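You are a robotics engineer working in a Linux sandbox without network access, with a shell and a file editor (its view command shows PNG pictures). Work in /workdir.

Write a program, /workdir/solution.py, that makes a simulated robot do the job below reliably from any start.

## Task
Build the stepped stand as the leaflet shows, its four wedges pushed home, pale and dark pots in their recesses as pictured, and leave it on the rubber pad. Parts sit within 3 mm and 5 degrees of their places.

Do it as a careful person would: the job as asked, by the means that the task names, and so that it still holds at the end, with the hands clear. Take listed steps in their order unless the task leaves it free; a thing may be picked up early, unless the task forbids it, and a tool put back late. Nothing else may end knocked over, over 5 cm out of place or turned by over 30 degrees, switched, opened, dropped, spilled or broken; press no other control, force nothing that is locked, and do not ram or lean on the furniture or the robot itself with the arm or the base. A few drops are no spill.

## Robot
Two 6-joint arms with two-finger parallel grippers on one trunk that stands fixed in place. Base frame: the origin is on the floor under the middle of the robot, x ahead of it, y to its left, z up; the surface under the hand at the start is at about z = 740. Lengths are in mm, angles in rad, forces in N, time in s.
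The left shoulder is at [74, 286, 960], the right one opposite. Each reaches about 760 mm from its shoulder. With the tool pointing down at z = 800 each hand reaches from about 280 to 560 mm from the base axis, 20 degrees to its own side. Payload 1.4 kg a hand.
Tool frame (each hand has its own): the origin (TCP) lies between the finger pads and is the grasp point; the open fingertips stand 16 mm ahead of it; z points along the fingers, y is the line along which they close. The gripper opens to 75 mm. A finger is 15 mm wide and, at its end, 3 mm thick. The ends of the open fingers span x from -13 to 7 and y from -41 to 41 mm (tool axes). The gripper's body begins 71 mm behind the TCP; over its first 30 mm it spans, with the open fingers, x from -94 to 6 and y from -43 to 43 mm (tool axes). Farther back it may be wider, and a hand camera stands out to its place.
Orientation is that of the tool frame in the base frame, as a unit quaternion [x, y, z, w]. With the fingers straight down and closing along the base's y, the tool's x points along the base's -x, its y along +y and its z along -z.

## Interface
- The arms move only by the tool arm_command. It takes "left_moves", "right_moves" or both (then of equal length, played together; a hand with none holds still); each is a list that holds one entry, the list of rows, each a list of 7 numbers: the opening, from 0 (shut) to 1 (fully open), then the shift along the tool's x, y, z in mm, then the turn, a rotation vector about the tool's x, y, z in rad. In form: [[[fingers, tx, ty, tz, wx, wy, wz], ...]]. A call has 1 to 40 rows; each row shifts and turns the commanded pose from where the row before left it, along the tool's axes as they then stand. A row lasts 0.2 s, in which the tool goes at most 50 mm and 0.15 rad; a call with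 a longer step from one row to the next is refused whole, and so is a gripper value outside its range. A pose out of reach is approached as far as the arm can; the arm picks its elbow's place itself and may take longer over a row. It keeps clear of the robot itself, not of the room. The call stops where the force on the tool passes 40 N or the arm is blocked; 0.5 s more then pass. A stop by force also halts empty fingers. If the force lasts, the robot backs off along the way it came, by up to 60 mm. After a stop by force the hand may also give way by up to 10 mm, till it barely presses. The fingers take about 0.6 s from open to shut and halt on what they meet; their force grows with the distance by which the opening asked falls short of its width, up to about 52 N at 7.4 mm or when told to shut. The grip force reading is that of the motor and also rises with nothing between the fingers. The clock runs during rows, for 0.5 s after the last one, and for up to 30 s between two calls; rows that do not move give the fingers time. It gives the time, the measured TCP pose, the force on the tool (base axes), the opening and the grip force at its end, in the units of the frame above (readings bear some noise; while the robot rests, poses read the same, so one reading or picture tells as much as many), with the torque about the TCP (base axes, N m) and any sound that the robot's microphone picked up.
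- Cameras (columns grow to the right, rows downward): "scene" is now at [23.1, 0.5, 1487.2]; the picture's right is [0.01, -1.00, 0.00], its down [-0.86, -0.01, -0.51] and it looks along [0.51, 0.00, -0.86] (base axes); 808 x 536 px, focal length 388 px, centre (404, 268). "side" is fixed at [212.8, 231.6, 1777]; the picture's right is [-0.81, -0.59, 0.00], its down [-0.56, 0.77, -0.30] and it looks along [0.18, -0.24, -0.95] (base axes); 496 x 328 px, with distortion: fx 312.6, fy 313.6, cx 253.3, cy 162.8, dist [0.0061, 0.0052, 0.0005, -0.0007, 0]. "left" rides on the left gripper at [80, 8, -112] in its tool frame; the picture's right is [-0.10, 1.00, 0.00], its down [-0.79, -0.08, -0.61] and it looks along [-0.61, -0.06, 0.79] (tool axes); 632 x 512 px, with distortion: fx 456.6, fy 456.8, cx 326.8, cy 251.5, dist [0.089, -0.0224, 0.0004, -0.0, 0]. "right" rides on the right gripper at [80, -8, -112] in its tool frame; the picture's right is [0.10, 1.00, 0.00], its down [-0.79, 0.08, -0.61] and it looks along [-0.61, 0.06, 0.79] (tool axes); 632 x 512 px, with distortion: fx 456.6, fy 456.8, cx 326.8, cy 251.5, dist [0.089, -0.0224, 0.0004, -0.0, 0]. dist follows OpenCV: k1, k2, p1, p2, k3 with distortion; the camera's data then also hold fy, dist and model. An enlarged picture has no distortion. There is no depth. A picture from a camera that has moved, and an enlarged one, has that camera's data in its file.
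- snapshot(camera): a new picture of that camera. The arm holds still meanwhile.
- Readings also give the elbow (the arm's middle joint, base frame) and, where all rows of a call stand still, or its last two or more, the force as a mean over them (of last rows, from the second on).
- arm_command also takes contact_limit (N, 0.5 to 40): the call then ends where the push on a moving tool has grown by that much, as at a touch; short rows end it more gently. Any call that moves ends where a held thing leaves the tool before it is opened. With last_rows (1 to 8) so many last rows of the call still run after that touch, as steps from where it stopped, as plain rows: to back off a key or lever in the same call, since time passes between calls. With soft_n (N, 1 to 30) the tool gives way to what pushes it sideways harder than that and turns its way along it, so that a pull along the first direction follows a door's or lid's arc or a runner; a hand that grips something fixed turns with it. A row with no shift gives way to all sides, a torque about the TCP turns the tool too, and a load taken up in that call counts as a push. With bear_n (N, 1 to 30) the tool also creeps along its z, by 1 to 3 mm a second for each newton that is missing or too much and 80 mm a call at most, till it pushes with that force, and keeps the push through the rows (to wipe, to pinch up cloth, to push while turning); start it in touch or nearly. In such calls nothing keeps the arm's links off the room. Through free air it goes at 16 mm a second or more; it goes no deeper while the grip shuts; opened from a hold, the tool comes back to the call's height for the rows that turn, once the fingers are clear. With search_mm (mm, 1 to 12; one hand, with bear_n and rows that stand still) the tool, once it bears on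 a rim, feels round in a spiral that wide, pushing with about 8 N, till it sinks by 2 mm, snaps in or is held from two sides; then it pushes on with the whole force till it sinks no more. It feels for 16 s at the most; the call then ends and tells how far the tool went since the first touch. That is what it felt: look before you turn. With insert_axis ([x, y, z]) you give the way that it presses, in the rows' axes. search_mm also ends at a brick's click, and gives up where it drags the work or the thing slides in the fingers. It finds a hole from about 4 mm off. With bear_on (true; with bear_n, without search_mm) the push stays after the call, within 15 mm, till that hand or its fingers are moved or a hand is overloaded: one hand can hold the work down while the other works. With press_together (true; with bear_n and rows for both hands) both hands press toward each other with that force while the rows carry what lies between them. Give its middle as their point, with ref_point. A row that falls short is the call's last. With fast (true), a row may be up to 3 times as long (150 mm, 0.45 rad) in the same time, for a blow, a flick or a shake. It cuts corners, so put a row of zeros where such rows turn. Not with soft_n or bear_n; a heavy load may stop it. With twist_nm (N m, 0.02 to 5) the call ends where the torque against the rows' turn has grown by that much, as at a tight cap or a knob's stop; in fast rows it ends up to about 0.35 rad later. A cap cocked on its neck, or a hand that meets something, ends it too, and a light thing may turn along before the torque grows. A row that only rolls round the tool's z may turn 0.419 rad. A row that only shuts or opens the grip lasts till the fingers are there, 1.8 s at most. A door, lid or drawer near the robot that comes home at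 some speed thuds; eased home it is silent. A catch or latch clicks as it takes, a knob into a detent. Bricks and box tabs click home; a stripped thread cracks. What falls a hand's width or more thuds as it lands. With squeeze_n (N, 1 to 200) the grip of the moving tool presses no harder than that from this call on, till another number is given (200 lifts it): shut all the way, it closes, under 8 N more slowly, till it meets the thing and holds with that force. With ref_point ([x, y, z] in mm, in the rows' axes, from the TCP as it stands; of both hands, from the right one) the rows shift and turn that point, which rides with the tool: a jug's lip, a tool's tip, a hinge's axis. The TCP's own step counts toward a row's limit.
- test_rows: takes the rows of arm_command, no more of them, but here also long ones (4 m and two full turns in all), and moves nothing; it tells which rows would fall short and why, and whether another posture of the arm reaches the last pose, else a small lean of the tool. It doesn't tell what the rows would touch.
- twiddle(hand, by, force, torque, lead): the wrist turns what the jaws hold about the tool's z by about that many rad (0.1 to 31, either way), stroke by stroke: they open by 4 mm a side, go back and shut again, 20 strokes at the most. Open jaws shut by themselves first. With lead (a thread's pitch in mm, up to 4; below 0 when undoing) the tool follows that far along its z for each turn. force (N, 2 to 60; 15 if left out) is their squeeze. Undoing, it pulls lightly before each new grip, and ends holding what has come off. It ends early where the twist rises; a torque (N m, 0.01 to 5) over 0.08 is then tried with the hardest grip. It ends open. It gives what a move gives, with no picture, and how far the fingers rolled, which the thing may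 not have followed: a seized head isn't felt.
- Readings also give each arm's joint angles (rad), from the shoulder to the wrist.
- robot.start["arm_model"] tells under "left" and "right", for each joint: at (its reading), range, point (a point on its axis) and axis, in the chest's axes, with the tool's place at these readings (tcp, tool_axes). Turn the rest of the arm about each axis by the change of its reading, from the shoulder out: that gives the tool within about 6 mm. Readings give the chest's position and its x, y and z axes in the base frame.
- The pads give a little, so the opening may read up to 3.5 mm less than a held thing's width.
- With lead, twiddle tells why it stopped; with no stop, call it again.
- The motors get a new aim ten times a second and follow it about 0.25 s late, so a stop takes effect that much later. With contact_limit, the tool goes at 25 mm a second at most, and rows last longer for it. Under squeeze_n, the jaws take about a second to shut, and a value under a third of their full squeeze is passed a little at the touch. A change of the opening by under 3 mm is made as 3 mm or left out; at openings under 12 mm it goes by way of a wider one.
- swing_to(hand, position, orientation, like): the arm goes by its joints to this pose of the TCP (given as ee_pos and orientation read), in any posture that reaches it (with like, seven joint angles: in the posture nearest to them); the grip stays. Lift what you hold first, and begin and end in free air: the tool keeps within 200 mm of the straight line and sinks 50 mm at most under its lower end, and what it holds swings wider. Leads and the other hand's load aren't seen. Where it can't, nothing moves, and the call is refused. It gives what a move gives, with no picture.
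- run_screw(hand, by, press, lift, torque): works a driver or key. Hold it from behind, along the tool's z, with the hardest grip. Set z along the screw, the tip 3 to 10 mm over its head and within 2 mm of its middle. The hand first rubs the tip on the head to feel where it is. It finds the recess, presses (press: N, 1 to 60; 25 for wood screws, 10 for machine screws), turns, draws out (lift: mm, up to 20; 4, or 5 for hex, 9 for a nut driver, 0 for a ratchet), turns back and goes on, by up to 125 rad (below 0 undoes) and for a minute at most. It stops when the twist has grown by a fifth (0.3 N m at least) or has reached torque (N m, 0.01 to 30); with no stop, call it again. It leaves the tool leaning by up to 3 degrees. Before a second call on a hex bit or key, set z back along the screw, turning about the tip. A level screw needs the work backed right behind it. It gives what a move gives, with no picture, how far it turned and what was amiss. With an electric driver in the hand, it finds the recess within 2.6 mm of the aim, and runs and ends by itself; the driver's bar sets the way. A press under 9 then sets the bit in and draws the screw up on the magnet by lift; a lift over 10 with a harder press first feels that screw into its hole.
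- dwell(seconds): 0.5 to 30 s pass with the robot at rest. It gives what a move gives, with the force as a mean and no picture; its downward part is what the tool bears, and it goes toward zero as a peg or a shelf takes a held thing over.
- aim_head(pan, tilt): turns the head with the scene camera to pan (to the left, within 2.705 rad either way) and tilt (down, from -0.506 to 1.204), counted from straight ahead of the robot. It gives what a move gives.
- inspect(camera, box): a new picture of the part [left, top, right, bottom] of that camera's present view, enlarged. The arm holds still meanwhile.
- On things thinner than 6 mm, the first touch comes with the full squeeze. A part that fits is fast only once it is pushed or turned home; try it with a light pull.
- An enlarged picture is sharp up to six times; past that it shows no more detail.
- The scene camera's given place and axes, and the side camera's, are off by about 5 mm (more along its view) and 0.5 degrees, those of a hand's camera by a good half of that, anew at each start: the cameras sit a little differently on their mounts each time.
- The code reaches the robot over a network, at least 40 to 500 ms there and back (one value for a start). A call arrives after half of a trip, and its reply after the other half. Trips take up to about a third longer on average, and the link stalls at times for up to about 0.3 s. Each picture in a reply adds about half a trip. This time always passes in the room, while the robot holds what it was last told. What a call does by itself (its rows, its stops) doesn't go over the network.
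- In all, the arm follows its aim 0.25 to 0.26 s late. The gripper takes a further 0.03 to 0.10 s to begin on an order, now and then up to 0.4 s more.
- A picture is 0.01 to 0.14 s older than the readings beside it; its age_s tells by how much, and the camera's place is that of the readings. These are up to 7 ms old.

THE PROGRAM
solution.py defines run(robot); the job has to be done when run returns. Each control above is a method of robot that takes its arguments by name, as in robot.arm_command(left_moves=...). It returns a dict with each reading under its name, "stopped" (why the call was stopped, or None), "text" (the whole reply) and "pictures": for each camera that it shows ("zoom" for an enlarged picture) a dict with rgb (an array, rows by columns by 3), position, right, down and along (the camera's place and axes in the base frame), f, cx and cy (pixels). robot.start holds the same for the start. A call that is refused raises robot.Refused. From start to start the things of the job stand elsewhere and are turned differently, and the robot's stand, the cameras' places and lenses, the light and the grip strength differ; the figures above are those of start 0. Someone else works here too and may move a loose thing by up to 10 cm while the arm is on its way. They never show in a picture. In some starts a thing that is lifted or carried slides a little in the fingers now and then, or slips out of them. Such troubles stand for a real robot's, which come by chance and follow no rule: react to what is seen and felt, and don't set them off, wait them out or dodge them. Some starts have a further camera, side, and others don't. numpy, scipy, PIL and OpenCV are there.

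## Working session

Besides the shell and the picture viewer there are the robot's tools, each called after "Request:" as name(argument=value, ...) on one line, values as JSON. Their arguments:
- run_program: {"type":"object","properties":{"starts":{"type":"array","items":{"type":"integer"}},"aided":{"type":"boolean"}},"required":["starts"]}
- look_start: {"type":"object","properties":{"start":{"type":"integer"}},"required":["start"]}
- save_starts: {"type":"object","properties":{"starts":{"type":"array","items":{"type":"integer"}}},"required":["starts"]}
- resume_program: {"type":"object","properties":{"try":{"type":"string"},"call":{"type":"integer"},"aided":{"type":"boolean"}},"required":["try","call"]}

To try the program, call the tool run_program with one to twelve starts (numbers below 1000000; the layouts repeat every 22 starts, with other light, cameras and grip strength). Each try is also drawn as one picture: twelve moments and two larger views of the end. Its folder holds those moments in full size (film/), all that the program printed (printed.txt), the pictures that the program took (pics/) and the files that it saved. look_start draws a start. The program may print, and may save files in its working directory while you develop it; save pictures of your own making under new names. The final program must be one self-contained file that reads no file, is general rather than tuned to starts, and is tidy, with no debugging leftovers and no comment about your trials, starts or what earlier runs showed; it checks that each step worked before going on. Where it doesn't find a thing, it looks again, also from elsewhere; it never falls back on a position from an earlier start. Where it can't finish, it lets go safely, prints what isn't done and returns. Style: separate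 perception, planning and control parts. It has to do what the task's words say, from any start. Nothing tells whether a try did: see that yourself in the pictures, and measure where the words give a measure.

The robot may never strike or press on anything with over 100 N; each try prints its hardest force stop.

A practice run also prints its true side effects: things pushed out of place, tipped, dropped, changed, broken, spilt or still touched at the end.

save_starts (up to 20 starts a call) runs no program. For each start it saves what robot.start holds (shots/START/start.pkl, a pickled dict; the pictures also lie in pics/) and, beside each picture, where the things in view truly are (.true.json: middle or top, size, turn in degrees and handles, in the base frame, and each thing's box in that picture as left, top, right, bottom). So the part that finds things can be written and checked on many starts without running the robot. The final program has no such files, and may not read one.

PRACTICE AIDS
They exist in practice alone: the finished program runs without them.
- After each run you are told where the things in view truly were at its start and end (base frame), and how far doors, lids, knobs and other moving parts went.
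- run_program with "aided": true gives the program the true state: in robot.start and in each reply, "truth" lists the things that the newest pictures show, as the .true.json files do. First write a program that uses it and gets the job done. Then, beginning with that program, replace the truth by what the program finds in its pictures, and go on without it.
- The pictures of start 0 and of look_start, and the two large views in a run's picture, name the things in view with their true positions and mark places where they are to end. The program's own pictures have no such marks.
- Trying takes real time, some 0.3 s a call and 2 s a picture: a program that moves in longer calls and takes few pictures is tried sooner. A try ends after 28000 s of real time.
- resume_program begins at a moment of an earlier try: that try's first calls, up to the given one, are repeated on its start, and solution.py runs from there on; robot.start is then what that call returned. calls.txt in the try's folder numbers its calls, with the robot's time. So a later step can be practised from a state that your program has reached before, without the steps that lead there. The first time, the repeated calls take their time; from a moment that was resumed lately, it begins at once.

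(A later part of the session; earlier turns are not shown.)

```bash
cd /workdir && cat src/j_job.py
```

```text
# ---------------------------------------------------------------- the job

SCOOP = 12.0


class Job:
    """The leaflet's steps."""

    def __init__(self, robot):
        self.rig, self.world = Rig(robot), World()
        self.eyes = Eyes(self.rig, self.world)
        self.frame = Frame(self.world, self.eyes)
        self.hands = Hands(self.rig, self.world, self.eyes)
        self.scout = Scout(self.hands, self.frame)
        self.porter = Porter(self.hands, self.frame, self.scout)
        self.left, self.right = self.rig.arms
        self.pale = []

    # -- the frame

    def hold(self, arm, board, later=(), doubt=spread((1, 1, 0.2), (1.5, 0.1, 0.5))):
        """Gets hold of a board where it stands."""
        if arm.held is not board:
            self.hands.seize(arm, board, board_grasps(), doubt, later)

    def stand_board(self, arm, board, T):
        """Stands a board on the pad, and keeps hold of it."""
        hands = self.hands
        if arm.held is not board:
            self.hold(arm, board, [T], spread((2, 1, 0.1), (2, 0.1, 0.5)))
            hands.lift(arm, 30)
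        hands.carry(arm, lambda: shifted(T, Z * 14), lambda: hands.measure(arm, scene=board.at(BOARD.corners)))
        hands.bring(arm, shifted(T, Z * 3))
        arm.load = None
        arm.glide([hands.tool_for(arm, shifted(T, -Z * 3))], 0.1)

    def first_board(self):
        self.stand_board(self.right, self.frame.boards[0], self.frame.base.T @ pose(-Y * BOARD_Y))

    def stretcher(self, x):
        """The left hand pushes a stretcher through a mortise of the board that the right hand holds."""
        hands, arm, board = self.hands, self.left, self.frame.boards[0]
        tip = -Y * TENON_END

        def place(depth, up=1.0, droop=3.0):
            return board.T @ in_mortise(x, depth, up, droop)

        def measure():
            board.doubt, board.surprise = spread(0.3, 0.15), spread(1.5, 0.7)
            hands.measure(arm, [board], corners_of([board, part]))

        self.hold(self.right, board)
        later = [place(-20, 0), place(TENON, 0)]
        self.scout.review(STRETCHER)
        part = self.porter.fetch(arm, self.world.loose(STRETCHER), stretcher_grasps(), later)
        hands.carry(arm, lambda: place(-20, 4), measure)
        joint = Joint(place, 16, Z, (1.1, 2.4), tip, -board.T[:3, 1], push=(3, 3), enough=2)
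        hands.insert(arm, joint, measure)
        for beyond in (3, 7, 12):
            arm.glide([hands.tool_for(arm, place(TENON + beyond, 0.3))], 0.15)
            measure()
            self.note("home", joint.depth(part), arm.force)
            if joint.depth(part) > TENON - 1.5:
                break
        arm.glide([hands.tool_for(arm, place(TENON + 2, 0, DROOP))], 0.15)
        measure()
        self.note("lowered", apply(inv(board.T), part.at(tip)), arm.force)
        hands.let_go(arm)
        self.world.placed.append(part)

    def second_board(self):
        if self.right.held is self.frame.boards[0]:
            self.hands.let_go(self.right)
        self.hands.park(self.left)
        self.stand_board(self.right, self.frame.boards[1], self.frame.base.T @ pose(Y * (TENON_END + 15)))
        self.hands.let_go(self.right)
        self.frame.stretchers = sorted(self.world.of(STRETCHER), key=lambda b: b.T[0, 3])

    def raise_tenons(self):
        """Tilts the first board back until the stretchers' free ends are higher than the second board's mortises."""
        hands, arm, first, stretchers = self.hands, self.right, self.frame.boards[0], self.frame.stretchers
        for part, x in zip(stretchers, MORTISE_X):
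            part.parent, part.local = first, in_mortise(x, TENON, 0, DROOP)
        upright, tilt = standing(first.T), 5.0
        for _ in range(6):
            T = turned(upright, upright[:3, 0] * math.radians(tilt), apply(upright, -6 * Y))
            arm.glide([hands.tool_for(arm, shifted(T, -4 * Z))], 0.15)
            self.frame.measure_tenons(arm)
            short = PAD_Z + 31 - self.frame.tenon_ends()[:, 2].mean()
            self.note("tilt", tilt, P6(first.T), short, *[P6(p.local) for p in stretchers], TRUE("stretcher"))
            if short < 1.5:
                return
            tilt += min(4.5, short / 3.3)
        raise Trouble("the stretchers' ends don't rise")

    def thread_on(self):
        """The second board leans back, reaches under the tenons' ends with its mortises' lower edges, scoops them up
        and straightens over them."""
        hands, arm, second = self.hands, self.left, self.frame.boards[1]
        edges = np.array([(x, -6, MORTISE_Z - 7) for x in MORTISE_X])
        edge = edges.mean(0)

        def level():
            ends = self.frame.tenon_ends()
            along = unit((ends[1] - ends[0]) * (1, 1, 0))
            return pose(ends.mean(0), np.array([along, np.cross(Z, along), Z]).T)

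        def place(depth, up, lean, frame=None):
            return (level() if frame is None else frame) @ pose((0, -depth, up), rot(X * -math.radians(lean))) @ pose(-edge)

        def depths():
            return -apply(inv(level()), second.at(edges))[:, 1]

        self.hold(self.right, self.frame.boards[0])
        leaning = second.T @ pose(Z * 6, rot(X * -math.radians(SCOOP)))
        self.hold(arm, second, [self.frame.base.T @ pose(Y * BOARD_Y), leaning])
        self.raise_tenons()
        arm.bear()
        arm.glide([shifted(arm.tool.T, Z * 8)], 0.3)
        for reach in (1.9, 1.9, 1.2, 2.6, 1.9, 1.2, 2.6):
            hands.bring(arm, place(-5, -3.5, SCOOP), edge, 2.0)
            self.frame.measure_tenons(arm)
            for _ in range(5):
                hands.bring(arm, place(reach, -3.5, SCOOP), edge, 0.7)
                self.frame.measure_tenons(arm)
                miss = apply(inv(place(reach, -3.5, SCOOP)), second.at(edge)) - edge
                self.note("reach", depths(), miss)
                if np.abs(depths() - reach).max() < 0.8 and np.abs(miss).max() < 1.6:
                    break
            frame = level()
            arm.glide([hands.tool_for(arm, place(*stage, frame)) for stage in
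                       ((reach, 3.5, SCOOP), (5, 3.5, SCOOP / 2), (10, 2.5, 0), (16, 1.5, -1))], 0.1)
            self.frame.measure_tenons(arm, 0.5)
            self.note("scooped", depths(), arm.force, TRUE("stretcher"), TRUE("board"))
            if depths().min() > 8:
                return
            arm.glide([hands.tool_for(arm, place(-6, 1.5, 0, frame))], 0.15)
            for part, x in zip(self.frame.stretchers, MORTISE_X):
                part.local = in_mortise(x, TENON, 0, DROOP)
        raise Trouble("the second board does not go onto the tenons")

    def close_frame(self):
        """Both hands push the boards home against the stretchers' shoulders."""
        hands, left, right = self.hands, self.left, self.right
        (first, second), stretchers = self.frame.boards, self.frame.stretchers
        left.glide([shifted(left.tool.T, -10 * first.T[:3, 1])], 0.15)
        upright = standing(first.T)
        right.glide([hands.tool_for(right, shifted(upright, -4 * Z))], 0.15)
        for part, x in zip(stretchers, MORTISE_X):
            part.local = in_mortise(x, TENON, 0, -0.5)
        for beyond in (3, 7, 11, 15, 19):
            left.glide([hands.tool_for(left, upright @ pose((0, 2 * BOARD_Y - beyond, 1.5)))], 0.15)
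            self.frame.measure_tenons(left, 0.5)
            gape = self.frame.spans(MORTISE_X, MORTISE_Z).max()
            self.note("spans", beyond, gape, P6(inv(first.T) @ second.T), left.force)
            if beyond > 7 and gape < 0.7:
                break
        if gape > 3:
            raise Trouble("the frame does not close")
        middle = between(first.T, second.T, 0.5)
        hands.let_go(left)
        hands.let_go(right)
        hands.park(left)
        hands.park(right)
        self.frame.base.T = standing(middle)
        self.frame.watch()

    def strain_boards(self, press, turn, goal=None):
        """Both hands take the boards so far inward of their places and turn their tops outward by so many degrees; on
        the way they may carry the frame to a goal."""
        hands, arms, start = self.hands, (self.right, self.left), self.frame.base.T
        goal = start if goal is None else goal
        way = np.abs(apply(goal - start, FRAME.corners)).max()
        try:
            for arm, board, place in zip(arms, self.frame.boards, FRAME_PLACES):
                self.hold(arm, board, [goal @ pose(place)])
            for share, arm in itertools.product(np.linspace(0, 1, 4 + int(way / 5))[1:], arms):
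                base = shifted(between(start, goal, share), Z * 7 * (way > 0 and share < 1))
                outward = rot(X * -arm.sign * math.radians(share * turn))
                joint = pose((0, arm.sign * (BOARD_Y - share * press), MORTISE_Z), outward)
                arm.glide([hands.tool_for(arm, base @ joint @ pose(-Z * MORTISE_Z))], 0.15)
        finally:
            for arm in arms:
                if arm.held:
                    hands.let_go(arm)
        self.frame.base.T = goal
        self.hands.make_way()
        self.frame.watch()

    def centre_frame(self):
        """Looks at the frame and, if it has been pushed well aside, takes it back to its place on the pad."""
        self.hands.make_way()
        self.frame.watch()
        goal = self.world.pad.T @ STAND_ON_PAD
        if np.abs(apply(goal - self.frame.base.T, FRAME.corners)).max() > 32 and not any(a.held for a in self.rig.arms):
            self.strain_boards(2, 0, goal)

    def square_frame(self):
        """Sets boards upright that the wedges have left leaning together, too close for the shelves."""
        self.centre_frame()
        for turn in (1.2, 2.4, 3.6):
            self.note("narrow", self.frame.spans(STEP_X, STEP_Z))
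            if (self.frame.spans(STEP_X, STEP_Z) > (-0.9, -1.6, -2.4)).all():
                return
            self.strain_boards(0, turn)

    # -- wedges, shelves, sign and pots

    def leave(self, arm, joint, bearer, depth=None, way=Z * HOVER):
        """Lets a part go, at home or at the given depth, and makes sure that it sits in its joint."""
        part = arm.held
        self.hands.let_go(arm, bearer, way)
        part.T = joint.path(joint.home if depth is None else depth)
        part.doubt, part.surprise = spread(1, 0.7), spread(3, 4)
        seen = self.eyes.look(arm, [part, *self.frame.slacken()[:1]], [], corners_of([part]), [part], 0.25)
        self.note("left", part.name, bool(seen), joint.depth(part), P6(inv(joint.path(joint.home)) @ part.T), TRUE(part.name))
        if not seen and self.eyes.misses(self.eyes.scene_view(corners_of([part])), part, 0.3):
            part.attach(None)
            raise Lost(part)
        if not joint.seats(part):
            raise Trouble("the %s does not sit in its place" % part.name)
        self.world.placed.append(part)

    def wedge(self, side, index):
        """Drives a wedge into the slot at one side of a stretcher."""
        hands, stretcher, arm = self.hands, self.frame.stretchers[index], self.left if side > 0 else self.right

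        def gape():
            return max(0, *self.frame.spans(MORTISE_X[index], (MORTISE_Z, STEP_Z[0])))

        def hover():
            return shifted(joint.path(-14), (4 + gape()) * joint.aside)

        def measure():
            hands.measure(arm, self.frame.slacken(), apply(joint.path(0), 2 * WEDGE.corners))

        self.centre_frame()
        self.scout.review(POT)
        part = max(self.world.loose(WEDGE), key=lambda b: (bool(b.parent), b.T[1, 3]))
        for press in (4, 8):
            self.note("gape", gape())
            if gape() > 4 and not part.parent:
                self.strain_boards(press, 0)
        mouth, joint = wedge_joints(stretcher, side)
        grasps = blind_wedge_grasps() if (side, index) == (-1, 1) else wedge_grasps()
        if part.parent is self.frame.base:
            part.T = joint.path(joint.depth(part))
            hands.seize(arm, part, grasps, spread(0.7, (0.5, 2, 0.5)), ignore=[stretcher])
        else:
            self.porter.fetch(arm, [part], grasps, [hover(), shifted(joint.path(WEDGE_HOME), gape() * joint.aside)],
                              self.world.of(WEDGE_HOLDER) + [stretcher], spread((1, 1, 0.1), 1.5))
            hands.carry(arm, hover, measure)
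            try:
                hands.insert(arm, mouth, measure)
            except Trouble:
                self.frame.watch()
                if not mouth.holds(part):
                    raise
        with contextlib.suppress(Trouble):    # once the slot holds the wedge, drawing it out would lift the frame
            for vigour, lack in ((1.0, 0.3), (1.4, 0.8), (1.8, 1.8), (2.2, 0)):
                hands.drive(arm, joint, vigour=vigour)
                measure()
                self.note("driven", joint.depth(part), joint.miss(part), TRUE(part.name))
                if joint.depth(part) > WEDGE_HOME - lack or np.linalg.norm(joint.miss(part)) > 5.5:
                    break
        self.leave(arm, joint, self.frame.base, min(joint.depth(part), WEDGE_HOME + 3), Z * 25 + Y * side * 10)

    def shelf(self, level):
        """Lays a shelf over the tabs of one step."""
        hands, arm, x, z = self.hands, self.left, STEP_X[level], STEP_Z[level] + 10
        if level == 0 and not arm.held:
            self.square_frame()
        self.scout.review(SHELF)
        first, second = end_joints(self.frame, x, z, (0.9, 3.0), rock=(2.8, 0.7))

        def hover():
            return self.frame.bridge(x - 6, z, (-14, -10))

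        def measure():
            hands.measure(arm, self.frame.slacken()[:3], corners_of([arm.held]))

        self.porter.fetch(arm, self.world.loose(SHELF), shelf_grasps(), [hover(), first.path(-5), second.path(10)])
        hands.carry(arm, hover, measure)
        hands.insert(arm, first, measure)
        hands.insert(arm, second, measure)
        self.leave(arm, second, self.frame.base)

    def sign(self):
        """Lowers the sign through the posts' forks until its notches sit on them."""
        hands, part = self.hands, self.world.of(SIGN)[0]
        self.hands.make_way()
        self.frame.watch()
        forks = fork_joint(self.frame)
        first, second = end_joints(self.frame, POST_X, SLOT_Z, (1.0, 3), enough=2)

        def measure():
            hands.measure(arm, self.frame.slacken()[:3], corners_of([part]))

        def fitness(arm):
            grasp = hands.choose(arm, part, sign_grasps(arm.sign), later)
            return grasp.merit + 2 * arm.sign if grasp else -np.inf

        later = [forks.path(-12), first.path(-5), second.path(NOTCH_DEPTH)]
        arm = next((arm for arm in self.rig.arms if arm.held), None) or max(self.rig.arms, key=fitness)
        self.porter.fetch(arm, [part], sign_grasps(arm.sign), later, doubt=spread((1, 3, 0.1), (0.1, 2, 0.5)))
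        hands.carry(arm, lambda: forks.path(-12), measure)
        for joint in (forks, first, second):
            hands.insert(arm, joint, measure)
        self.leave(arm, second, self.frame.base)
        hands.park(arm)

    def sort_pots(self):
        """Tells the three pale pots from the dark ones."""
        self.scout.review(POT)
        pots = self.world.of(POT)
        view = self.eyes.scene_view(corners_of(pots))
        pots.sort(key=lambda part: np.median(self.eyes.colours(view, part).mean(1)))
        self.note("shades", *[np.median(self.eyes.colours(view, part).mean(1)) for part in pots])
        self.pale = pots[3:]

    def pot(self, level, side):
        """Sets a pot of the leaflet's colour into one recess."""
        hands, arm = self.hands, self.right
        shelf = sorted(self.world.of(SHELF), key=lambda b: b.T[2, 3])[level]
        joint = recess_joint(self.frame, shelf, side)
        later = [joint.path(-10), joint.path(joint.home)]

        def measure():
            hands.measure(arm, self.frame.slacken()[:1])

        self.hands.make_way()
        self.frame.watch()
        self.scout.review(POT)
        pots = [part for part in self.world.loose(POT) if (part in self.pale) == (PALE_SIDE[level] == side)]
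        self.porter.fetch(arm, pots, pot_grasps(), later)
        hands.carry(arm, lambda: joint.path(-12) @ pose(-4 * X), measure)
        hands.insert(arm, joint, measure)
        self.leave(arm, joint, shelf)

    def inspect(self):
        """Looks the finished stand over."""
        self.hands.make_way()
        self.frame.watch()
        view = self.eyes.scene_view(corners_of(self.frame.parts() + self.world.placed))
        amiss = [part.name for part in self.world.placed if self.eyes.misses(view, part, 0.3)]
        if amiss:
            raise Trouble("not to be seen in place: " + ", ".join(amiss))

    # -- the whole

    def steps(self):
        """The steps in the leaflet's order, each after the name of what it does."""
        return [("finding the kit", step) for step in (self.scout.start_up, self.scout.survey, self.scout.warm_up)] \
            + [("the first board", self.first_board)] \
            + [("the stretchers", self.stretcher, x) for x in MORTISE_X[::-1]] \
            + [("the second board", step) for step in (self.second_board, self.thread_on, self.close_frame)] \
            + [("the wedges", self.scout.find_wedges)] \
            + [("the wedges", self.wedge, side, index) for index in (0, 1) for side in (-1, 1)] \
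            + [("the shelves", self.shelf, level) for level in range(3)] \
            + [("the sign", self.sign), ("the pots", self.sort_pots)] \
            + [("the pots", self.pot, level, side) for level in range(3) for side in (1, -1)] \
            + [("the last check", self.inspect)]

    def attempt(self, step, *arguments):
        """Does a step; after a mishap, finds what went astray or backs off, and does it again."""
        mishap = None
        for _ in range(5):
            try:
                if mishap:
                    self.recover(mishap)
                return step(*arguments)
            except (Trouble, ValueError) as trouble:
                self.note("TROUBLE", trouble, *([P6(trouble.part.T), TRUE(trouble.part.name)] if isinstance(trouble, Lost) else []))
                mishap = trouble
        raise mishap

    def recover(self, mishap):
        """Backs off, measures the frame afresh, finds what was lost and stands up what has fallen."""
        part = mishap.part if isinstance(mishap, Lost) else None
        for arm in self.rig.arms:
            if part and arm.held is part:
                self.hands.forget(arm)
        if self.world.pad:
            for arm in self.rig.arms:
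                if not (arm.held and arm.held.shape is BOARD):
                    self.hands.withdraw(arm)
            self.hands.make_way()
        if self.frame.closed():
            self.frame.watch()
        if part and not self.scout.find(part):
            raise Lost(part)
        self.note("found", part and P6(part.T))
        for part in self.world.loose(POT, WEDGE):
            if not part.parent:
                self.porter.stand_up(part)

    def give_up(self, reason, undone):
        """Says what is left to do, frees the hands and takes them clear."""
        print("Stopped: %s. Not done: %s." % (reason, ", ".join(dict.fromkeys(undone))))
        for arm in self.rig.arms:
            with contextlib.suppress(Trouble, ValueError):
                if arm.held:
                    self.hands.lay_aside(arm)
                if self.world.pad:
                    self.hands.park(arm)

    def run(self):
        steps = self.steps()
        for index, (_, *step) in enumerate(steps):
            try:
                self.attempt(*step)
            except Exception as trouble:
                return self.give_up(trouble, [name for name, *_ in steps[index:]])
        print("The stand is built.")


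def run(robot):
    Job(robot).run()
```

```bash
cd /workdir && awk 'length>125 {print FILENAME": "FNR": "$0}' solution.py; cat src/i_scout.py
```

```text
solution.py: 2141:         """Where some views show the like of a part in a rectangle of the table or, a wedge, on a stretcher or in its slots."""


# ---------------------------------------------------------------- finding the kit, and what has gone astray

WORK_AREA = (-175, -450), (420, 460)


class Scout:
    """Looks for things, from as many places as it takes."""

    def __init__(self, hands, frame):
        self.hands, self.frame = hands, frame
        self.rig, self.world, self.eyes = hands.rig, hands.world, hands.eyes

    def outlooks(self, low, high):
        """Views of a rectangle of the table: the scene camera's, then, while a free hand goes from place to place over
        it, the scene camera's again and that hand's."""
        hands, eyes = self.hands, self.eyes
        yield eyes.tiles(low, high)
        for y, x in itertools.product(*(np.linspace(a, b, 2 * math.ceil((b - a) / 330) + 1)[1::2]
                                        for a, b in zip(low[::-1], high[::-1]))):
            arm = self.rig.left if y > 0 else self.rig.right
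            poses = [hand_pose((np.clip(x - back, 240, 440), y, 1010), X, lean)
                     for back, lean in ((60, -15), (140, 0), (220, 10))]
            poses = [T for T in poses if not arm.held and hands.planner(arm).ease([T])]
            if poses:
                hands.travel(arm, poses[0])
                yield eyes.tiles(low, high)
                if eyes.look(arm):
                    yield [eyes.hand_view(arm)]

    def seek(self, low, high, search):
        """Searches a rectangle from more and more places until the search, given the views, tells of success."""
        found = any(search(views) for views in self.outlooks(low, high))
        self.hands.make_way()
        return found

    def start_up(self):
        """Takes the arms out of sight, finds the pad and sets up the hands' cameras."""
        eyes, world = self.eyes, self.world
        for arm, y in ((self.rig.left, 400), (self.rig.right, -360)):
            above = [shifted(arm.tool.T, Z * up) for up in (50, 25, 0)]
            arm.glide([next((T for T in above if arm.slack(T) > 0.06), above[-1])])
            arm.swing(hand_pose((300, y, 1015), X, 15))
        for y in (-50, 60, -160):
            eyes.face((380, y))
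            pads = eyes.search([eyes.wide], (150, -350), (650, 250), "pad", PAD, pose(Z * PAD_Z), range(-20, 21), least=0.5)
            if pads:
                break
        else:
            raise Trouble("the pad is not to be seen")
        world.set_pad(pads[0].T)
        for arm in self.rig.arms:
            pictures = []
            arm.glide([hand_pose((400, 330 if arm.sign > 0 else world.pad.T[1, 3] - 300, 1050), X, 62)])
            for opening in (75, 41, 14):
                arm.set_fingers(opening)
                pictures.append((self.rig.picture(arm.side), arm.opening))
            eyes.calibrate_hand(arm, pictures)
            arm.glide([self.hands.rest_pose(arm)])
        eyes.face(world.pad.T[:2, 3])
        eyes.calibrate_head([eyes.wide, eyes.scene_view(corners_of([world.pad]))])

    def survey(self):
        """Finds the kit on the table."""
        eyes, world = self.eyes, self.world
        low, high = self.world.around(*WORK_AREA)
        kit = (("board", BOARD, 2, pose(Z * (TABLE_Z + 5)), range(-12, 13, 2), 0.4),
               ("shelf", SHELF, 3, *resting_poses(SHELF)[0], 0.65),
               ("stretcher", STRETCHER, 2, *resting_poses(STRETCHER)[0], 0.65),
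               ("pot", POT, 6, *resting_poses(POT)[0], 0.65))

        def search(views):
            first = not world.parts
            for name, shape, count, rest, turns, least in kit:
                world.parts += eyes.search(views, low, high, name, shape, rest, turns, count - len(world.of(shape)), least)
            if first:
                eyes.calibrate_head(views)
            if len(world.of(BOARD)) == 2 and not world.of(RACK):
                self.frame.boards = sorted(world.of(BOARD), key=lambda b: -b.T[1, 3])
                rack = Body("rack", RACK, shifted(between(*(b.T for b in self.frame.boards), 0.5), -5 * Z), doubt=ON_TABLE)
                world.fixtures.append(rack)
                eyes.fit(views, [rack, *self.frame.boards], [rack, *self.frame.boards]).keep()
            if not world.of(SIGN):
                self.find_sign(views)
            if not world.of(LEAFLET):
                world.fixtures += eyes.search(views, *self.world.around((150, -300), (400, 300)), "leaflet", LEAFLET,
                                              pose(Z * TABLE_Z), range(-20, 21), least=0.4)
            return world.of(SIGN) and all(len(world.of(shape)) == count for _, shape, count, *_ in kit)

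        if not self.seek(low, high, search):
            raise Trouble("not all of the kit is to be seen")
        self.frame.base.T = world.pad.T @ STAND_ON_PAD

    def find_sign(self, views):
        """The sign is as green as the table; its holder's front rib shows where it stands."""
        for rib in self.eyes.search(views, *self.world.around((130, -250), (340, 250)), "rib", SIGN_RIB, pose(Z * TABLE_Z),
                                    range(-20, 21, 2), 3, least=0.4):
            holder = Body("sign holder", SIGN_HOLDER, rib.T, doubt=ON_TABLE)
            sign = Body("sign", SIGN, pose(Z * 5), holder, spread((0.4, 6, 0.05), (0.05, 1, 0.3)))
            fit = self.eyes.fit(views, [holder, sign], [holder, sign])
            if self.eyes.confirms(fit, sign, 0.65):
                fit.keep()
                sign.attach(None)
                self.world.fixtures.append(holder)
                self.world.parts.append(sign)
                return

    def warm_up(self):
        """Lets each hand see the table from a few sides, which tells its arm's errors."""
        pad = self.world.pad
        for arm, looks in ((self.rig.left, (((-20, 220, 130), X, 10), ((20, 200, 110), -Y, 25))),
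                           (self.rig.right, (((0, -130, 250), X, 15), ((0, -80, 200), X, 30)))):
            for point, front, lean in looks:
                self.hands.travel(arm, hand_pose(pad.at(point), front, lean))
                self.eyes.look(arm)
            if arm is self.rig.left:
                self.hands.park(arm)

    def find_wedges(self):
        eyes, world = self.eyes, self.world
        low, high = self.world.around((-170, -450), (380, -120))
        self.review(POT)

        def search(views):
            for holder in eyes.search(views, low, high, "wedge holder", WEDGE_HOLDER, pose(Z * TABLE_Z), range(-12, 13, 2)):
                wedges = [Body("wedge", WEDGE, holder.T @ pose((0, y, 5)), doubt=spread((1, 0.5, 0.05), 1))
                          for y in (51, 17, -17, -51)]
                fit = eyes.fit(views, [holder, *wedges], wedges)
                if sum(eyes.confirms(fit, wedge) for wedge in wedges) >= 2:
                    fit.keep()
                    world.fixtures.append(holder)
                    world.parts += wedges
                    return True

        if not self.seek(low, high, search):
            raise Trouble("the wedges are not to be seen")

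    def review(self, *shapes):
        """Makes sure that loose parts of some kinds have stayed where they were."""
        parts = [b for b in self.world.loose(*shapes) if not b.parent]
        if parts:
            view = self.eyes.scene_view(corners_of(parts))
            for part in parts:
                if self.eyes.misses(view, part):
                    raise Lost(part)

    def sightings(self, part, views, low, high):
        """Where some views show the like of a part in a rectangle of the table or, a wedge, on a stretcher or in its slots."""
        eyes, beds = self.eyes, [self.world.pad] + self.world.flat_parts()
        for rest, turns in resting_poses(part.shape):
            yield from eyes.search(views, low, high, part.name, part.shape, rest, turns, least=0.7, beds=beds)
        for bearer in self.frame.stretchers * (part.shape is WEDGE):
            for side in (1, -1):
                body = Body(part.name, WEDGE, wedge_joints(bearer, side)[1].path(13), doubt=spread((1.5, 1, 4), (1, 3, 1)))
                if all(overlap(body, other) < 0 for other in self.world.of(WEDGE)):
                    fit = eyes.fit(views, [body], [body])
                    if eyes.confirms(fit, body, 0.6, 25) and eyes.dark_red(views, body):
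                        body.attach(self.frame.base)
                        yield body
            corners = corners_of([bearer])[:, :2]
            low, high = corners.min(0) - 25, corners.max(0) + 25
            for rest, turns in resting_poses(WEDGE, bearer.at(Z * STRETCHER.high[2])[2]):
                for body in eyes.search(views, low, high, part.name, WEDGE, rest, turns, least=0.75):
                    if (np.abs(apply(inv(bearer.T), body.at(WEDGE.middle))[:2]) < (18, BOARD_Y - 6)).all():
                        yield body

    def find(self, part):
        """Searches for a part where it was, round there, then all over the table; tells whether it was found."""
        eyes, world = self.eyes, self.world
        part.doubt, part.surprise = resting_doubt(part.shape, part.T), along(spread((4, 12, 0.1), (0.1, 0.1, 4)), part.T)
        if eyes.check([part], least=0.65):
            return True

        def search(views):
            bodies = list(self.sightings(part, views, low, high))
            if bodies:
                body = max(bodies, key=lambda body: eyes.fit(views, [body], [body]).support()[1])
                part.parent, part.local, part.doubt = body.parent, body.local, body.doubt
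            return bool(bodies)

        world.parts.remove(part)
        table, reach = self.world.around(*WORK_AREA), 130 + part.shape.high.max()
        low, high = np.clip([part.T[:2, 3] - reach, part.T[:2, 3] + reach], *table)
        try:
            if not self.seek(low, high, search):
                low, high = table
                return self.seek(low, high, search)
            return True
        finally:
            world.parts.append(part)


# ---------------------------------------------------------------- getting hold of parts

class Porter:
    """Brings a part into a hand the way it is needed, by a detour where it lies awkwardly."""

    def __init__(self, hands, frame, scout):
        self.hands, self.frame, self.scout = hands, frame, scout
        self.rig, self.world = hands.rig, hands.world

    def fetch(self, arm, parts, grasps, later, ignore=(), doubt=ON_TABLE):
        """Picks up one of some like parts with a grasp that suits its later poses; where there is no such grasp, first
        moves the part to where there is."""
        hands = self.hands
        if arm.held:
            return arm.held
        part = self.easiest(arm, [part for part in parts if part.parent] or parts, grasps, later, ignore)
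        for _ in range(3):
            grasp = part is not self.rig.right.held and hands.choose(arm, part, grasps, later, ignore)
            if grasp:
                hands.take(arm, part, grasp, doubt)
                hands.lift(arm, 25)
                return part
            if part.shape in (STRETCHER, SHELF):
                self.shift(arm, part, grasps, later)
            else:
                self.pass_on(arm, part, grasps, later, ignore, doubt)
        raise Trouble("the %s can't be taken" % part.name)

    def shift(self, arm, part, grasps, later):
        """Rakes a flat part nearer, or drags a shelf away from the trunk, to where the hand can span it."""
        hands, start = self.hands, part.T if part.T[0, 0] > 0 else part.T @ part.shape.symmetries[1]
        for way in sorted([*range(-200, -10, 10), *range(20, 80, 10)], key=abs):
            goal = start @ pose(X * (way + math.copysign(12, way)))
            part.T = start @ pose(X * way)
            fits = self.room_at(part, goal, 4) and hands.choose(arm, part, grasps, later)
            part.T = start
            means = presses(part.shape) + (rakes(part.shape) if way < 0 else rim_grasps() * (part.shape is SHELF))
            grasp = fits and hands.choose(arm, part, means, [shifted(goal, 3 * Z)], turnable=False)
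            if grasp:
                return hands.slide(arm, part, grasp, goal)
        raise Trouble("the %s is out of reach" % part.name)

    def room_at(self, part, T, room):
        others = [b for b in self.world.things() + self.world.fences[:1] if b is not part and b.shape is not TABLE]
        return Obstacles(others).clearance([(part.shape, T, 0)], room) >= room

    def easiest(self, arm, parts, grasps, later, ignore):
        """Of like parts, the one that is best taken next."""
        def rank(part):
            grasp = self.hands.choose(arm, part, grasps, later, ignore)
            if grasp:
                return grasp.merit
            return -60 if self.hands.choose(arm, part, grasps, (), ignore) else -100 - part.T[0, 3]

        return max(parts, key=rank) if len(parts) > 1 else parts[0]

    def free_places(self, part, side=-1):
        """Where there is room on the table at one side of the pad, the nearest place first."""
        places = [self.world.pad.T @ pose((x, side * y, TABLE_Z - PAD_Z))
                  for x in range(-100, 240, 30) for y in range(190, 400, 30)]
        places = [T for T in places if self.room_at(part, T, 22)]
        return sorted(places, key=lambda T: np.linalg.norm(T[:3, 3] - part.T[:3, 3]))

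    def spots(self, part, taker):
        """Where a part may be set down for a new grip."""
        if part.shape is not WEDGE:
            return self.free_places(part)
        spots = [self.frame.stretchers[index].T @ pose((0, y, 6), rot(Z * math.radians(turn)))
                 for index, y, turn in ((1, 0, 0), (0, 0, 90), (0, 40, -30), (0, 0, 0))]
        return spots[taker is self.rig.right:]

    def choose_at(self, spot, arm, part, *needs):
        """The grasp that a hand would choose if a part were at a spot."""
        holder, start, part.parent, part.local = part.parent, part.local, None, spot
        grasp = self.hands.choose(arm, part, *needs)
        part.parent, part.local = holder, start
        return grasp

    def nearer_arms(self, part):
        return self.rig.arms[::1 if part.T[1, 3] > self.world.pad.T[1, 3] + 60 else -1]

    def pass_on(self, taker, part, grasps, later, ignore, doubt):
        """Sets a part down where a hand can take it the way it is needed."""
        hands = self.hands
        giver = self.rig.right if self.rig.right.held else self.nearer_arms(part)[0]
        self.hands.make_way()
        for spot in self.spots(part, taker):
            second = self.choose_at(spot, taker, part, grasps, later, ignore)
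            if second and giver.held:
                first = hands.planner(giver, ignore).ease([hands.tool_for(giver, T) for T in above(spot)])
            else:
                first = second and hands.choose(giver, part, wedge_grasps() if part.shape is WEDGE else grasps,
                                                above(spot), ignore)
            if first:
                break
        else:
            raise Trouble("the %s can't be brought to its place" % part.name)
        if not giver.held:
            hands.take(giver, part, first, doubt)
            hands.lift(giver, 25)
        hands.set_down(giver, spot)
        hands.park(giver)
        if not self.scout.find(part):
            raise Lost(part)

    def ways_up(self, part):
        """Each hand, grasp, spot and last tip for standing a fallen part up; then those for laying it where that can be
        done. A pot rights itself from its foot's edge."""
        grasps, usual = fallen_grasps(part.shape), pot_grasps() if part.shape is POT else wedge_grasps()
        turns = [pose(R=rot(Z * k * math.pi / 6)) for k in range(12)]
        tips = [np.eye(4)] + [turned(np.eye(4), Y * math.radians(25), X * 17)] * (part.shape is POT)
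        bearers = self.world.of(RACK) + self.frame.stretchers if part.shape is WEDGE else []
        tops = [b.T @ pose(Z * b.shape.high[2]) for b in bearers]
        side = max(lying(part.shape), key=lambda T: np.abs(T[2, :3]) @ np.abs(part.T[2, :3]))

        def stands(start, means, place):
            for tip, turn in itertools.product(tips, turns):
                grasp = self.choose_at(start, arm, part, means, above(place @ turn @ tip))
                if grasp and self.choose_at(place @ turn, arm, part, usual):
                    return grasp, place @ turn, tip

        for at_once, arm in itertools.product((True, False), self.nearer_arms(part)):
            means = [grasp for grasp in grasps if self.hands.choose(arm, part, [grasp])]
            for place in (tops[1:] + self.free_places(part, arm.sign)[::2] + tops[:1]) * bool(means):
                if at_once:
                    way = stands(part.T, means, place)
                    if way:
                        yield arm, self.hands.choose(arm, part, [way[0]], above(way[1] @ way[2])), *way[1:]
                    continue
                for spot in (place @ turn @ side for turn in turns[3:10]):
                    grasp = self.hands.choose(arm, part, means, above(spot))
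                    if grasp and stands(spot, grasps, place):
                        yield arm, grasp, spot

    def stand_up(self, part):
        for _ in range(3):
            way = fallen(part.T) and next(self.ways_up(part), None)
            if not way:
                break
            arm, grasp, *spot = way
            self.hands.take(arm, part, grasp, resting_doubt(part.shape, part.T))
            self.hands.lift(arm, 25)
            self.hands.set_down(arm, *spot)
            self.hands.park(arm)
        if fallen(part.T):
            raise Trouble("the %s can't be stood up" % part.name)
```

Request:
run_program(starts=[109])

```text
start 109: the program ran to its end; ended at 131 s after 86 calls; force stops 0; side effects: none; picture: runs/066_start109/film.png
truly, at the start (base frame, mm): rubber pad top [465.0, -50.0, 744.0], turned -90.0 degrees; stepped side board middle [449.0, -229.0, 847.0], turned 0.0 degrees; stepped side board middle [449.0, -281.0, 847.0], turned 0.0 degrees; tenoned stretcher middle [616.0, 210.0, 746.0], turned -83.0 degrees; tenoned stretcher middle [679.0, 215.0, 746.0], turned -90.0 degrees; wedge middle [620.0, -309.0, 765.0], turned 0.0 degrees; wedge middle [620.0, -343.0, 765.0], turned 0.0 degrees; wedge middle [620.0, -377.0, 765.0], turned 0.0 degrees; wedge middle [620.0, -411.0, 765.0], turned 0.0 degrees; step shelf middle [355.0, 218.0, 745.0], turned -89.0 degrees; pale little pot middle [350.0, -331.0, 768.0], turned 83.0 degrees; dark little pot middle [382.0, -437.0, 768.0], turned -177.0 degrees; step shelf middle [432.0, 222.0, 745.0], turned -90.0 degrees; dark little pot middle [427.0, -347.0, 768.0], turned -118.0 degrees; pale little pot middle [465.0, -441.0, 768.0], turned -66.0 degrees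; step shelf middle [530.0, 221.0, 745.0], turned -92.0 degrees
truly, at the end (base frame, mm): rubber pad top [465.0, -50.0, 744.0], turned -90.0 degrees; stepped side board middle [453.0, -153.0, 847.0], turned 0.0 degrees; stepped side board middle [449.0, -281.0, 847.0], turned 0.0 degrees; tenoned stretcher middle [616.0, 210.0, 746.0], turned -83.0 degrees; tenoned stretcher middle [679.0, 215.0, 746.0], turned -90.0 degrees; wedge middle [620.0, -309.0, 765.0], turned 0.0 degrees; wedge middle [620.0, -343.0, 765.0], turned 0.0 degrees; wedge middle [620.0, -377.0, 765.0], turned 0.0 degrees; wedge middle [620.0, -411.0, 765.0], turned 0.0 degrees; step shelf middle [355.0, 218.0, 745.0], turned -89.0 degrees; pale little pot middle [350.0, -331.0, 768.0], turned 83.0 degrees; dark little pot middle [382.0, -437.0, 768.0], turned -177.0 degrees; step shelf middle [432.0, 222.0, 745.0], turned -90.0 degrees; dark little pot middle [427.0, -347.0, 768.0], turned -118.0 degrees; pale little pot middle [465.0, -441.0, 768.0], turned -66.0 degrees; step shelf middle [530.0, 221.0, 745.0], turned -92.0 degrees
Stopped: the stretcher is out of reach. Not done: the stretchers, the second board, the wedges, the shelves, the sign, the pots, the last check.
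```

```bash
cd /workdir && cat src/g_plan.py src/g_ways.py
```

```text
# ---------------------------------------------------------------- planning: clearance, grasps and routes

def hand_pose(point, front, lean=0.0, tip=0.0):
    """The tool at a point, its camera behind it as seen along the level direction front. Its fingers lean to the
    front by lean and, across that, to the left by tip (degrees)."""
    front = unit(front)
    level = np.array([-front, np.cross(Z, front), -Z]).T
    return pose(point, rot(front * math.radians(tip)) @ level @ rot(Y * -math.radians(lean)))


def finger_poses(opening):
    return [(shape, pose(Y * side * opening / 2)) for shape, side in zip(FINGERS, (1, -1))]


def separation(a, b, b_in_a, enough):
    """The distance between two shapes, or enough if it is more."""
    for solid, points in ((a, apply(b_in_a, b.outline)), (b, apply(inv(b_in_a), a.outline))):
        points = points[((points > solid.low - enough) & (points < solid.high + enough)).all(1)]
        if len(points):
            enough = min(enough, solid.distance(points).min())
    return enough


def overlap(a, b):
    """How deep the boxes round two bodies lie in each other."""
    axes = np.hstack([a.T[:3, :3], b.T[:3, :3]])
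    p, q = (body.at(body.shape.corners) @ axes for body in (a, b))
    return (np.minimum(p.max(0), q.max(0)) - np.maximum(p.min(0), q.min(0))).min()


class Obstacles:
    """Some bodies, as they stand now, to keep clear of."""

    def __init__(self, bodies):
        self.solids = [(b.shape, inv(b.T)) for b in bodies]
        corners = np.array([b.at(b.shape.corners) for b in bodies]).reshape(-1, 8, 3)
        self.low, self.high = corners.min(1), corners.max(1)

    def clearance(self, solids, enough):
        """The least distance from some solids (shape, pose, extra berth), or enough if it is more."""
        for shape, T, berth in solids:
            corners, reach = apply(T, shape.corners), enough + berth
            near = ((self.low < corners.max(0) + reach) & (self.high > corners.min(0) - reach)).all(1)
            for i in np.flatnonzero(near):
                other, back = self.solids[i]
                enough = separation(other, shape.hull, back @ T, enough + berth) - berth
                if enough <= 0:
                    return enough
        return enough


class Planner:
    """Judges poses of one arm, with what it holds, against all else in the room."""

    ROOM, EASY = 12.0, 39.0

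    def __init__(self, arm, world, others, ignore=(), opening=None):
        self.arm, self.slack = arm, 0.04
        self.opening = max(arm.opening, arm.order) if opening is None else opening
        self.load = [(b.shape, inv(arm.tool.T) @ b.T) for b in world.parts if arm.tool in b.chain() and b not in ignore]
        bodies = world.things() + world.fences + [b for other in others for b in other.bodies()]
        self.obstacles = Obstacles([b for b in bodies if b not in ignore and arm.tool not in b.chain()])

    def clearance(self, T, enough):
        """How far the arm keeps from everything with the tool at this pose; below 0 if it can't be there."""
        if self.arm.slack(T) < self.slack:
            return -99.0
        solids = self.arm.solids(T, self.opening)
        upper_arm, upper_pose, berth = solids[-3]
        enough = separation(upper_arm, self.arm.tool.shape, inv(upper_pose) @ T, enough + berth) - berth
        return self.obstacles.clearance(solids + [(shape, T @ local, 0) for shape, local in self.load], enough)

    def ease(self, poses):
        """From 0, if the tool can't take one of the poses, to EASY, if all leave ample room and joint travel."""
        slack, room = min([0.25, *map(self.arm.slack, poses)]), 5.0
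        for T in poses:
            room = self.clearance(T, room) if slack >= 0.06 and room > 0.5 else 0.0
        return 60 * slack + 150 * min(slack - 0.06, 0.06) + 3 * room if room > 0.5 else 0.0

    def _passable(self, A, B, margin):
        d, w = gap(A, B)
        n = 2 + int(np.linalg.norm(d) / 12 + np.linalg.norm(w) / 0.07)
        for s in sorted(np.arange(1, n) / n, key=lambda s: abs(s - 0.5)):
            T = between(A, B, s)
            if self.clearance(T, margin(T)) < margin(T) - 0.01:
                return False
        return True

    def _waypoints(self, A, B, count):
        rng = np.random.default_rng(count)
        points = [shifted(T, Z * up) for T in (A, B) for up in (25, 50, 90, 140, 200)]
        qa, qb = self.arm.posture(A), self.arm.posture(B)
        for _ in range(count):
            s = np.clip(rng.uniform(-0.25, 1.25), 0, 1)
            R = rot(Y * -rng.uniform(0, 0.5) * (rng.random() < 0.3)) @ self.arm.kin.forward(qa + s * (qb - qa))[:3, :3]
            p = between(A, B, s)[:3, 3] + rng.normal(0, 0.3 * count ** 0.5 * 15, 3) * (1, 1, 0) + Z * rng.uniform(0, 240)
            points.append(pose(p, R))
        return points

    def clear_above(self, T, room=ROOM):
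        """The nearest pose straight above that has the room, or as much of it as is to be had."""
        here = self.clearance(T, room)
        best, top = T, here
        for up in range(10, 130, 10):
            have = self.clearance(shifted(T, Z * up), room) if top < room - 0.04 * up else -99.0
            if have < min(here, 4) - 1.5:
                break
            if have - 0.04 * up > top + 1:
                best, top = shifted(T, Z * up), have - 0.04 * up
        return best

    def _over_the_parts(self, T):
        """The same pose or one above it at which hand and load would pass over any part that was left on the table."""
        lowest = apply(T, np.vstack([16 * Z, *(apply(local, shape.corners) for shape, local in self.load)]))[:, 2].min()
        higher = shifted(T, Z * (TABLE_Z + 68 - lowest))
        return higher if lowest < TABLE_Z + 60 and self.clearance(higher, self.ROOM) >= self.clearance(T, self.ROOM) else T

    def route(self, B):
        """Waypoints of a short free way from where the tool is to a pose."""
        A = self.arm.tool.T
        if self.arm.slack(B) < 0:
            raise Trouble("a place is out of reach")
        self.slack = max(-0.5, min(self.slack, self.arm.slack(A) - 0.01, self.arm.slack(B) - 0.01))
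        start, end = self.clear_above(A), self.clear_above(B)
        if np.linalg.norm((B - A)[:2, 3]) > 60:
            start, end = self._over_the_parts(start), self._over_the_parts(end)
        return [start] * (start is not A) + self._search(start, end, self.ROOM) + [B] * (end is not B)

    def _search(self, A, B, room):
        ends = [(T[:3, 3], max(-4, self.clearance(T, room)) - 1.5) for T in (A, B)]

        def margin(T):
            return min(room, *(have + 0.12 * np.linalg.norm(T[:3, 3] - p) for p, have in ends))

        if self._passable(A, B, margin):
            return [B]
        for count in (60, 250):
            nodes = [A, B] + [T for T in self._waypoints(A, B, count) if self.clearance(T, margin(T)) >= margin(T) - 0.01]
            places, turns = np.array([T[:3, 3] for T in nodes]), np.array([T[:3, :3].ravel() for T in nodes])
            cost = 25 + cdist(places, places) + 50 * cdist(turns, turns)
            free = set()
            for _ in range(6 * count):
                distance, before = dijkstra(cost, indices=1, return_predecessors=True)
                if not np.isfinite(distance[0]):
                    break
                path = [0]
                while path[-1] != 1:
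                    path.append(before[path[-1]])
                for i, j in zip(path, path[1:]):
                    if (i, j) not in free and not self._passable(nodes[i], nodes[j], margin):
                        cost[i, j] = cost[j, i] = np.inf
                        break
                    free.add((i, j))
                else:
                    return [nodes[i] for i in path[1:]]
        if room > 6:
            return self._search(A, B, room / 2)
        raise Trouble("no free way for the %s arm" % self.arm.side)


# ---------------------------------------------------------------- planning: how each part is held

PINCH = np.array([-1.0, 0.0, 11.0])


class Grasp:
    """A pose of the tool in a part's frame: the fingertips pinch over a point and reach down to its level. The faces
    that they meet may slope; the hand may be tipped or turned against them, and they come round as it closes. All that
    may be given in another frame that the part bears."""

    def __init__(self, point, front, width, lean, tip=0.0, merit=0.0, spare=14.0, slope=0.0, turn=0.0, frame=np.eye(4)):
        T = hand_pose((0, 0, 0), rot(Z * math.radians(turn)) @ front, lean, slope + tip)
        self.width, self.opening, self.merit = width, min(width + spare, STROKE), merit
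        self.axis, self.point = (frame @ hand_pose((0, 0, 0), front, 0, slope))[:3, 1], apply(frame, point)
        lowest = min(apply(T @ local, shape.solids[0])[:, 2].min() for shape, local in finger_poses(self.opening))
        self.T = frame @ shifted(T, np.subtract(point, (*apply(T, PINCH)[:2], lowest)))
        self.closed = turned(self.T, np.cross(self.T[:3, 1], self.axis), apply(self.T, PINCH))


def board_grasps():
    return [Grasp((x, 0, 88), X, 12, lean, merit=-0.15 * abs(lean - 30) - 0.2 * abs(x - 28), spare=18)
            for x in (18, 28, 38) for lean in range(15, 60, 5)]


def stretcher_grasps():
    return [Grasp((0, y, -4.5), -Y, 32, lean, tip, merit=-0.15 * abs(lean - 30) - 0.1 * abs(y) - 1.5 * abs(tip))
            for y in (0, 15, 30) for lean in range(15, 50, 5) for tip in (0, 3, 6, 9)]


def wedge_grasps():
    """The hand leans to the wedge's -x side and has its camera there."""
    return [Grasp((-2.2, 0, 30), X, 7, lean, merit=-0.1 * abs(lean - 30), spare=12) for lean in range(8, 58, 2)]


def blind_wedge_grasps():
    """The hand stands almost upright, with its camera on the wedge's +x side."""
    return [Grasp((0, 0, 30), -X, 7, lean, merit=-0.3 * abs(lean + 8), spare=12) for lean in range(-20, 0, 2)]


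def shelf_grasps():
    return [Grasp((0, y, 1.5), -Y, 58, lean, tip, merit=-0.15 * abs(lean - 30) - 0.12 * abs(y - 5) - 1.5 * abs(tip))
            for y in (-10, 0, 10, 35) for lean in range(15, 50, 5) for tip in (0, 3, 6)]


def sign_grasps(side):
    return [Grasp((0, side * y, 27), -side * Y, 6, lean, side * tip, spare=16,
                  merit=-0.15 * abs(lean - 30) - 0.05 * abs(y - 20) - 1.5 * abs(tip))
            for y in (0, 20, 40, 60) for lean in range(15, 65, 5) for tip in (0, 3, 6, 9)]


@functools.cache
def pot_grasps():
    """Round the whole pot or, where there is no room for that, by one wall."""
    leans = range(-15, 70, 5)
    return [Grasp((0, 0, 34), X, 46, lean, 0, -0.15 * abs(lean - 25) - 0.4 * (abs(turn) + abs(18 - spare)), spare, 0, turn)
            for lean in leans for turn, spare in ((0, 18), (0, 12), (12, 20), (-12, 20), (22, 24), (-22, 24))] \
        + [Grasp((2, side * 20.6, 39), X, 4, lean, 0, -18 - 0.15 * abs(lean - 20) - 0.3 * abs(turn), 15, side * -6.2, turn)
           for lean in leans for side in (1, -1) for turn in (0, 13, -13, 25, -25)]


@functools.cache
def fallen_grasps(shape):
    """Across a pot or a wedge that lies on a side, the fingers slanting towards its foot by as much as need be; or along
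    a wedge that lies flat."""
    def across(frame, point, width, spare, turns):
        return [Grasp(point, sense * X, width, -sense * slant, merit=-0.1 * abs(slant - 45) - 0.4 * abs(turn),
                      spare=spare, turn=turn, frame=frame)
                for sense in (1, -1) for slant in range(-48, 75, 6) for turn in turns]

    frames = [inv(T) for T in lying(shape)]
    if shape is POT:
        return across(frames[0], (37, 0, 14), 46, 16, (0, 14, -14, 26, -26))
    return across(frames[0], (29, 0, 1.2), 18, 13, (0, 18, -18)) + across(frames[1], (29, 0, 5), 7, 14, (0, 18, -18)) \
        + [Grasp((20, 0, 1.2), sense * Y, 40, lean, merit=-10, spare=12, frame=frames[0])
           for sense in (1, -1) for lean in range(-12, 50, 6)]


def rim_grasps():
    """The far rim of a shelf's recess."""
    return [Grasp((24.5, y, RECESS_Z + 0.7), -Y, 9, lean, merit=-0.2 * lean, spare=11)
            for y in (RECESS_Y, -RECESS_Y) for lean in range(5, 40, 5)]


def rakes(shape):
    """The open fingertips behind a flat part, just over the table."""
    height = shape.high[2] - shape.low[2]
    return [Grasp((shape.high[0] + 10 + height * math.tan(math.radians(lean)), y, shape.low[2] + 3), X, 60, lean,
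                  merit=-0.2 * lean - 0.2 * abs(y)) for lean in range(20, 70, 5) for y in (0, 20, -20, 40, -40)]


def presses(shape):
    """The fingertips on top of a flat part."""
    return [Grasp((0, 0, shape.high[2] + 1), X, 60, lean, merit=-30 - 0.2 * lean) for lean in range(20, 70, 5)]


# ---------------------------------------------------------------- planning: how each part goes into its place

class Joint:
    """How a part goes into its place.

    path: its pose at each depth; home: its last depth; way: its direction; point: what enters first.
    across: the tight way; play, rock: the room, and the force with which it may be rocked, that way and the other.
    push: the forces to enter and to go home; aside: the side to keep to meanwhile; lee: a shift away from the rim.
    enough: what may lack at home; overrun: how much deeper it can seem; tight: whether it resists from the mouth on;
    tries: how often it is offered before the hand backs off."""

    def __init__(self, path, home, across, play, point=(0, 0, 0), way=-Z, push=(0, 1.5), rock=None, aside=0.0, lee=0.0,
                 enough=1.5, overrun=np.inf, tight=False, tries=None):
        self.path, self.home, self.way, self.point = path, home, way, point
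        self.across, self.play, self.rock = across, play, rock
        self.push, self.aside, self.lee = push, aside, lee
        self.enough, self.overrun, self.tight = enough, overrun, tight
        self.tries = tries or (4 if rock else 9)
        self.entered = min(0.5 * home, 3.0 if tight else 6.0)

    def depth(self, part):
        return (part.at(self.point) - apply(self.path(0), self.point)) @ self.way

    def miss(self, part):
        return part.at(self.point) - apply(self.path(self.depth(part)), self.point)

    def holds(self, part):
        """Whether a part is past the rim, and not beside the joint."""
        return self.entered < self.depth(part) < self.home + self.overrun and np.linalg.norm(self.miss(part)) < 9

    def reached(self, part, slack=0.0):
        return self.depth(part) > self.home - self.enough - slack

    def seats(self, part):
        """Whether a part that has been let go sits well enough."""
        proud = (apply(self.path(self.home), part.shape.corners) - part.at(part.shape.corners)) @ self.way
        return -7 < proud.mean() < self.enough + 1.2 and proud.max() < self.enough + 2.5 \
            and np.linalg.norm(self.miss(part)) < 4.5


def wedge_joints(stretcher, side):
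    """The mouth of a slot and the rest of it. A wedge starts close to the board and goes on along the slot's outer
    end, clear of the mortise's floor."""
    def path(depth):
        tilt = np.interp(depth, (3, 8, 13, 17), (4.7, 4.0, 4.0, WEDGE_TAPER + 0.7))
        out = SLOT_END - 6 - max(depth, 0) * math.tan(math.radians(tilt + WEDGE_TAPER)) - np.interp(depth, (3, 8), (2.6, 0))
        R = rot(X * -side * math.radians(tilt)) @ np.array([-side * Y, side * X, Z]).T
        return stretcher.T @ pose((0, side * out, 6 - depth), R)

    across, along = stretcher.T[:3, :2].T
    mouth = Joint(path, 6, across, (0.7, 2.2), push=(10, 10), rock=(3, 0), lee=-side * along, enough=2,
                  overrun=WEDGE_HOME + 2, tight=True)
    rest = Joint(path, WEDGE_HOME, across, mouth.play, push=(12, 12), aside=side * along, enough=1.8, tight=True)
    return mouth, rest


def end_joints(frame, x, z, play, rock=None, enough=1.5):
    """A part goes onto one board and then draws that along till it fits the other. The first is the one that leans more
    the wrong way, as its joints give more easily."""
    across, span = frame.base.T[:3, 1], frame.spans(x, [z])[0]
    lead = 1 if span * sum(board.T[:3, 2] @ across for board in frame.boards) > 0 else -1
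    drawn = -lead * np.clip(span, -1, 1) * across
    return (Joint(lambda depth: frame.bridge(x, z, (depth - 9, depth)[::lead], lead), 5.5, across, play,
                  lead * BOARD_Y * Y, push=(0, 0), rock=rock, enough=2),
            Joint(lambda depth: frame.bridge(x, z, (depth, max(depth, 5.5))[::lead], -lead), 10, across, play,
                  -lead * BOARD_Y * Y, rock=rock, lee=drawn, enough=enough, tries=2 if rock else 4))


def fork_joint(frame):
    """The forks on the boards' posts, which lead the sign to its slots."""
    return Joint(lambda depth: frame.bridge(POST_X, SLOT_Z + 22, (depth, depth)), 16, frame.base.T[:3, 0], (1.5, 4),
                 push=(0, 0), enough=4)


def recess_joint(frame, shelf, side):
    return Joint(lambda depth: shelf.T @ pose((0, side * RECESS_Y, 10 - depth)), 4.5, frame.base.T[:3, 1], (1.6, 2.4),
                 push=(0, 1), rock=(2.5, 2.5), enough=0.8)


def in_mortise(x, depth, up, droop):
    """A stretcher's pose in the first board's frame: so deep in a mortise, so far over its floor, its far end drooping."""
    return pose((x, 6, MORTISE_Z - 7 + up), rot(X * -math.radians(droop))) @ pose((0, TENON_END - depth, 6))


def standing(T):
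    """The nearest pose that is upright on the pad."""
    return pose((*T[:2, 3], PAD_Z), rot(Z * yaw_of(T)))


def above(spot):
    """The poses of a part on its way down to a spot."""
    return [shifted(spot, Z * up) for up in (2, 25)]
```

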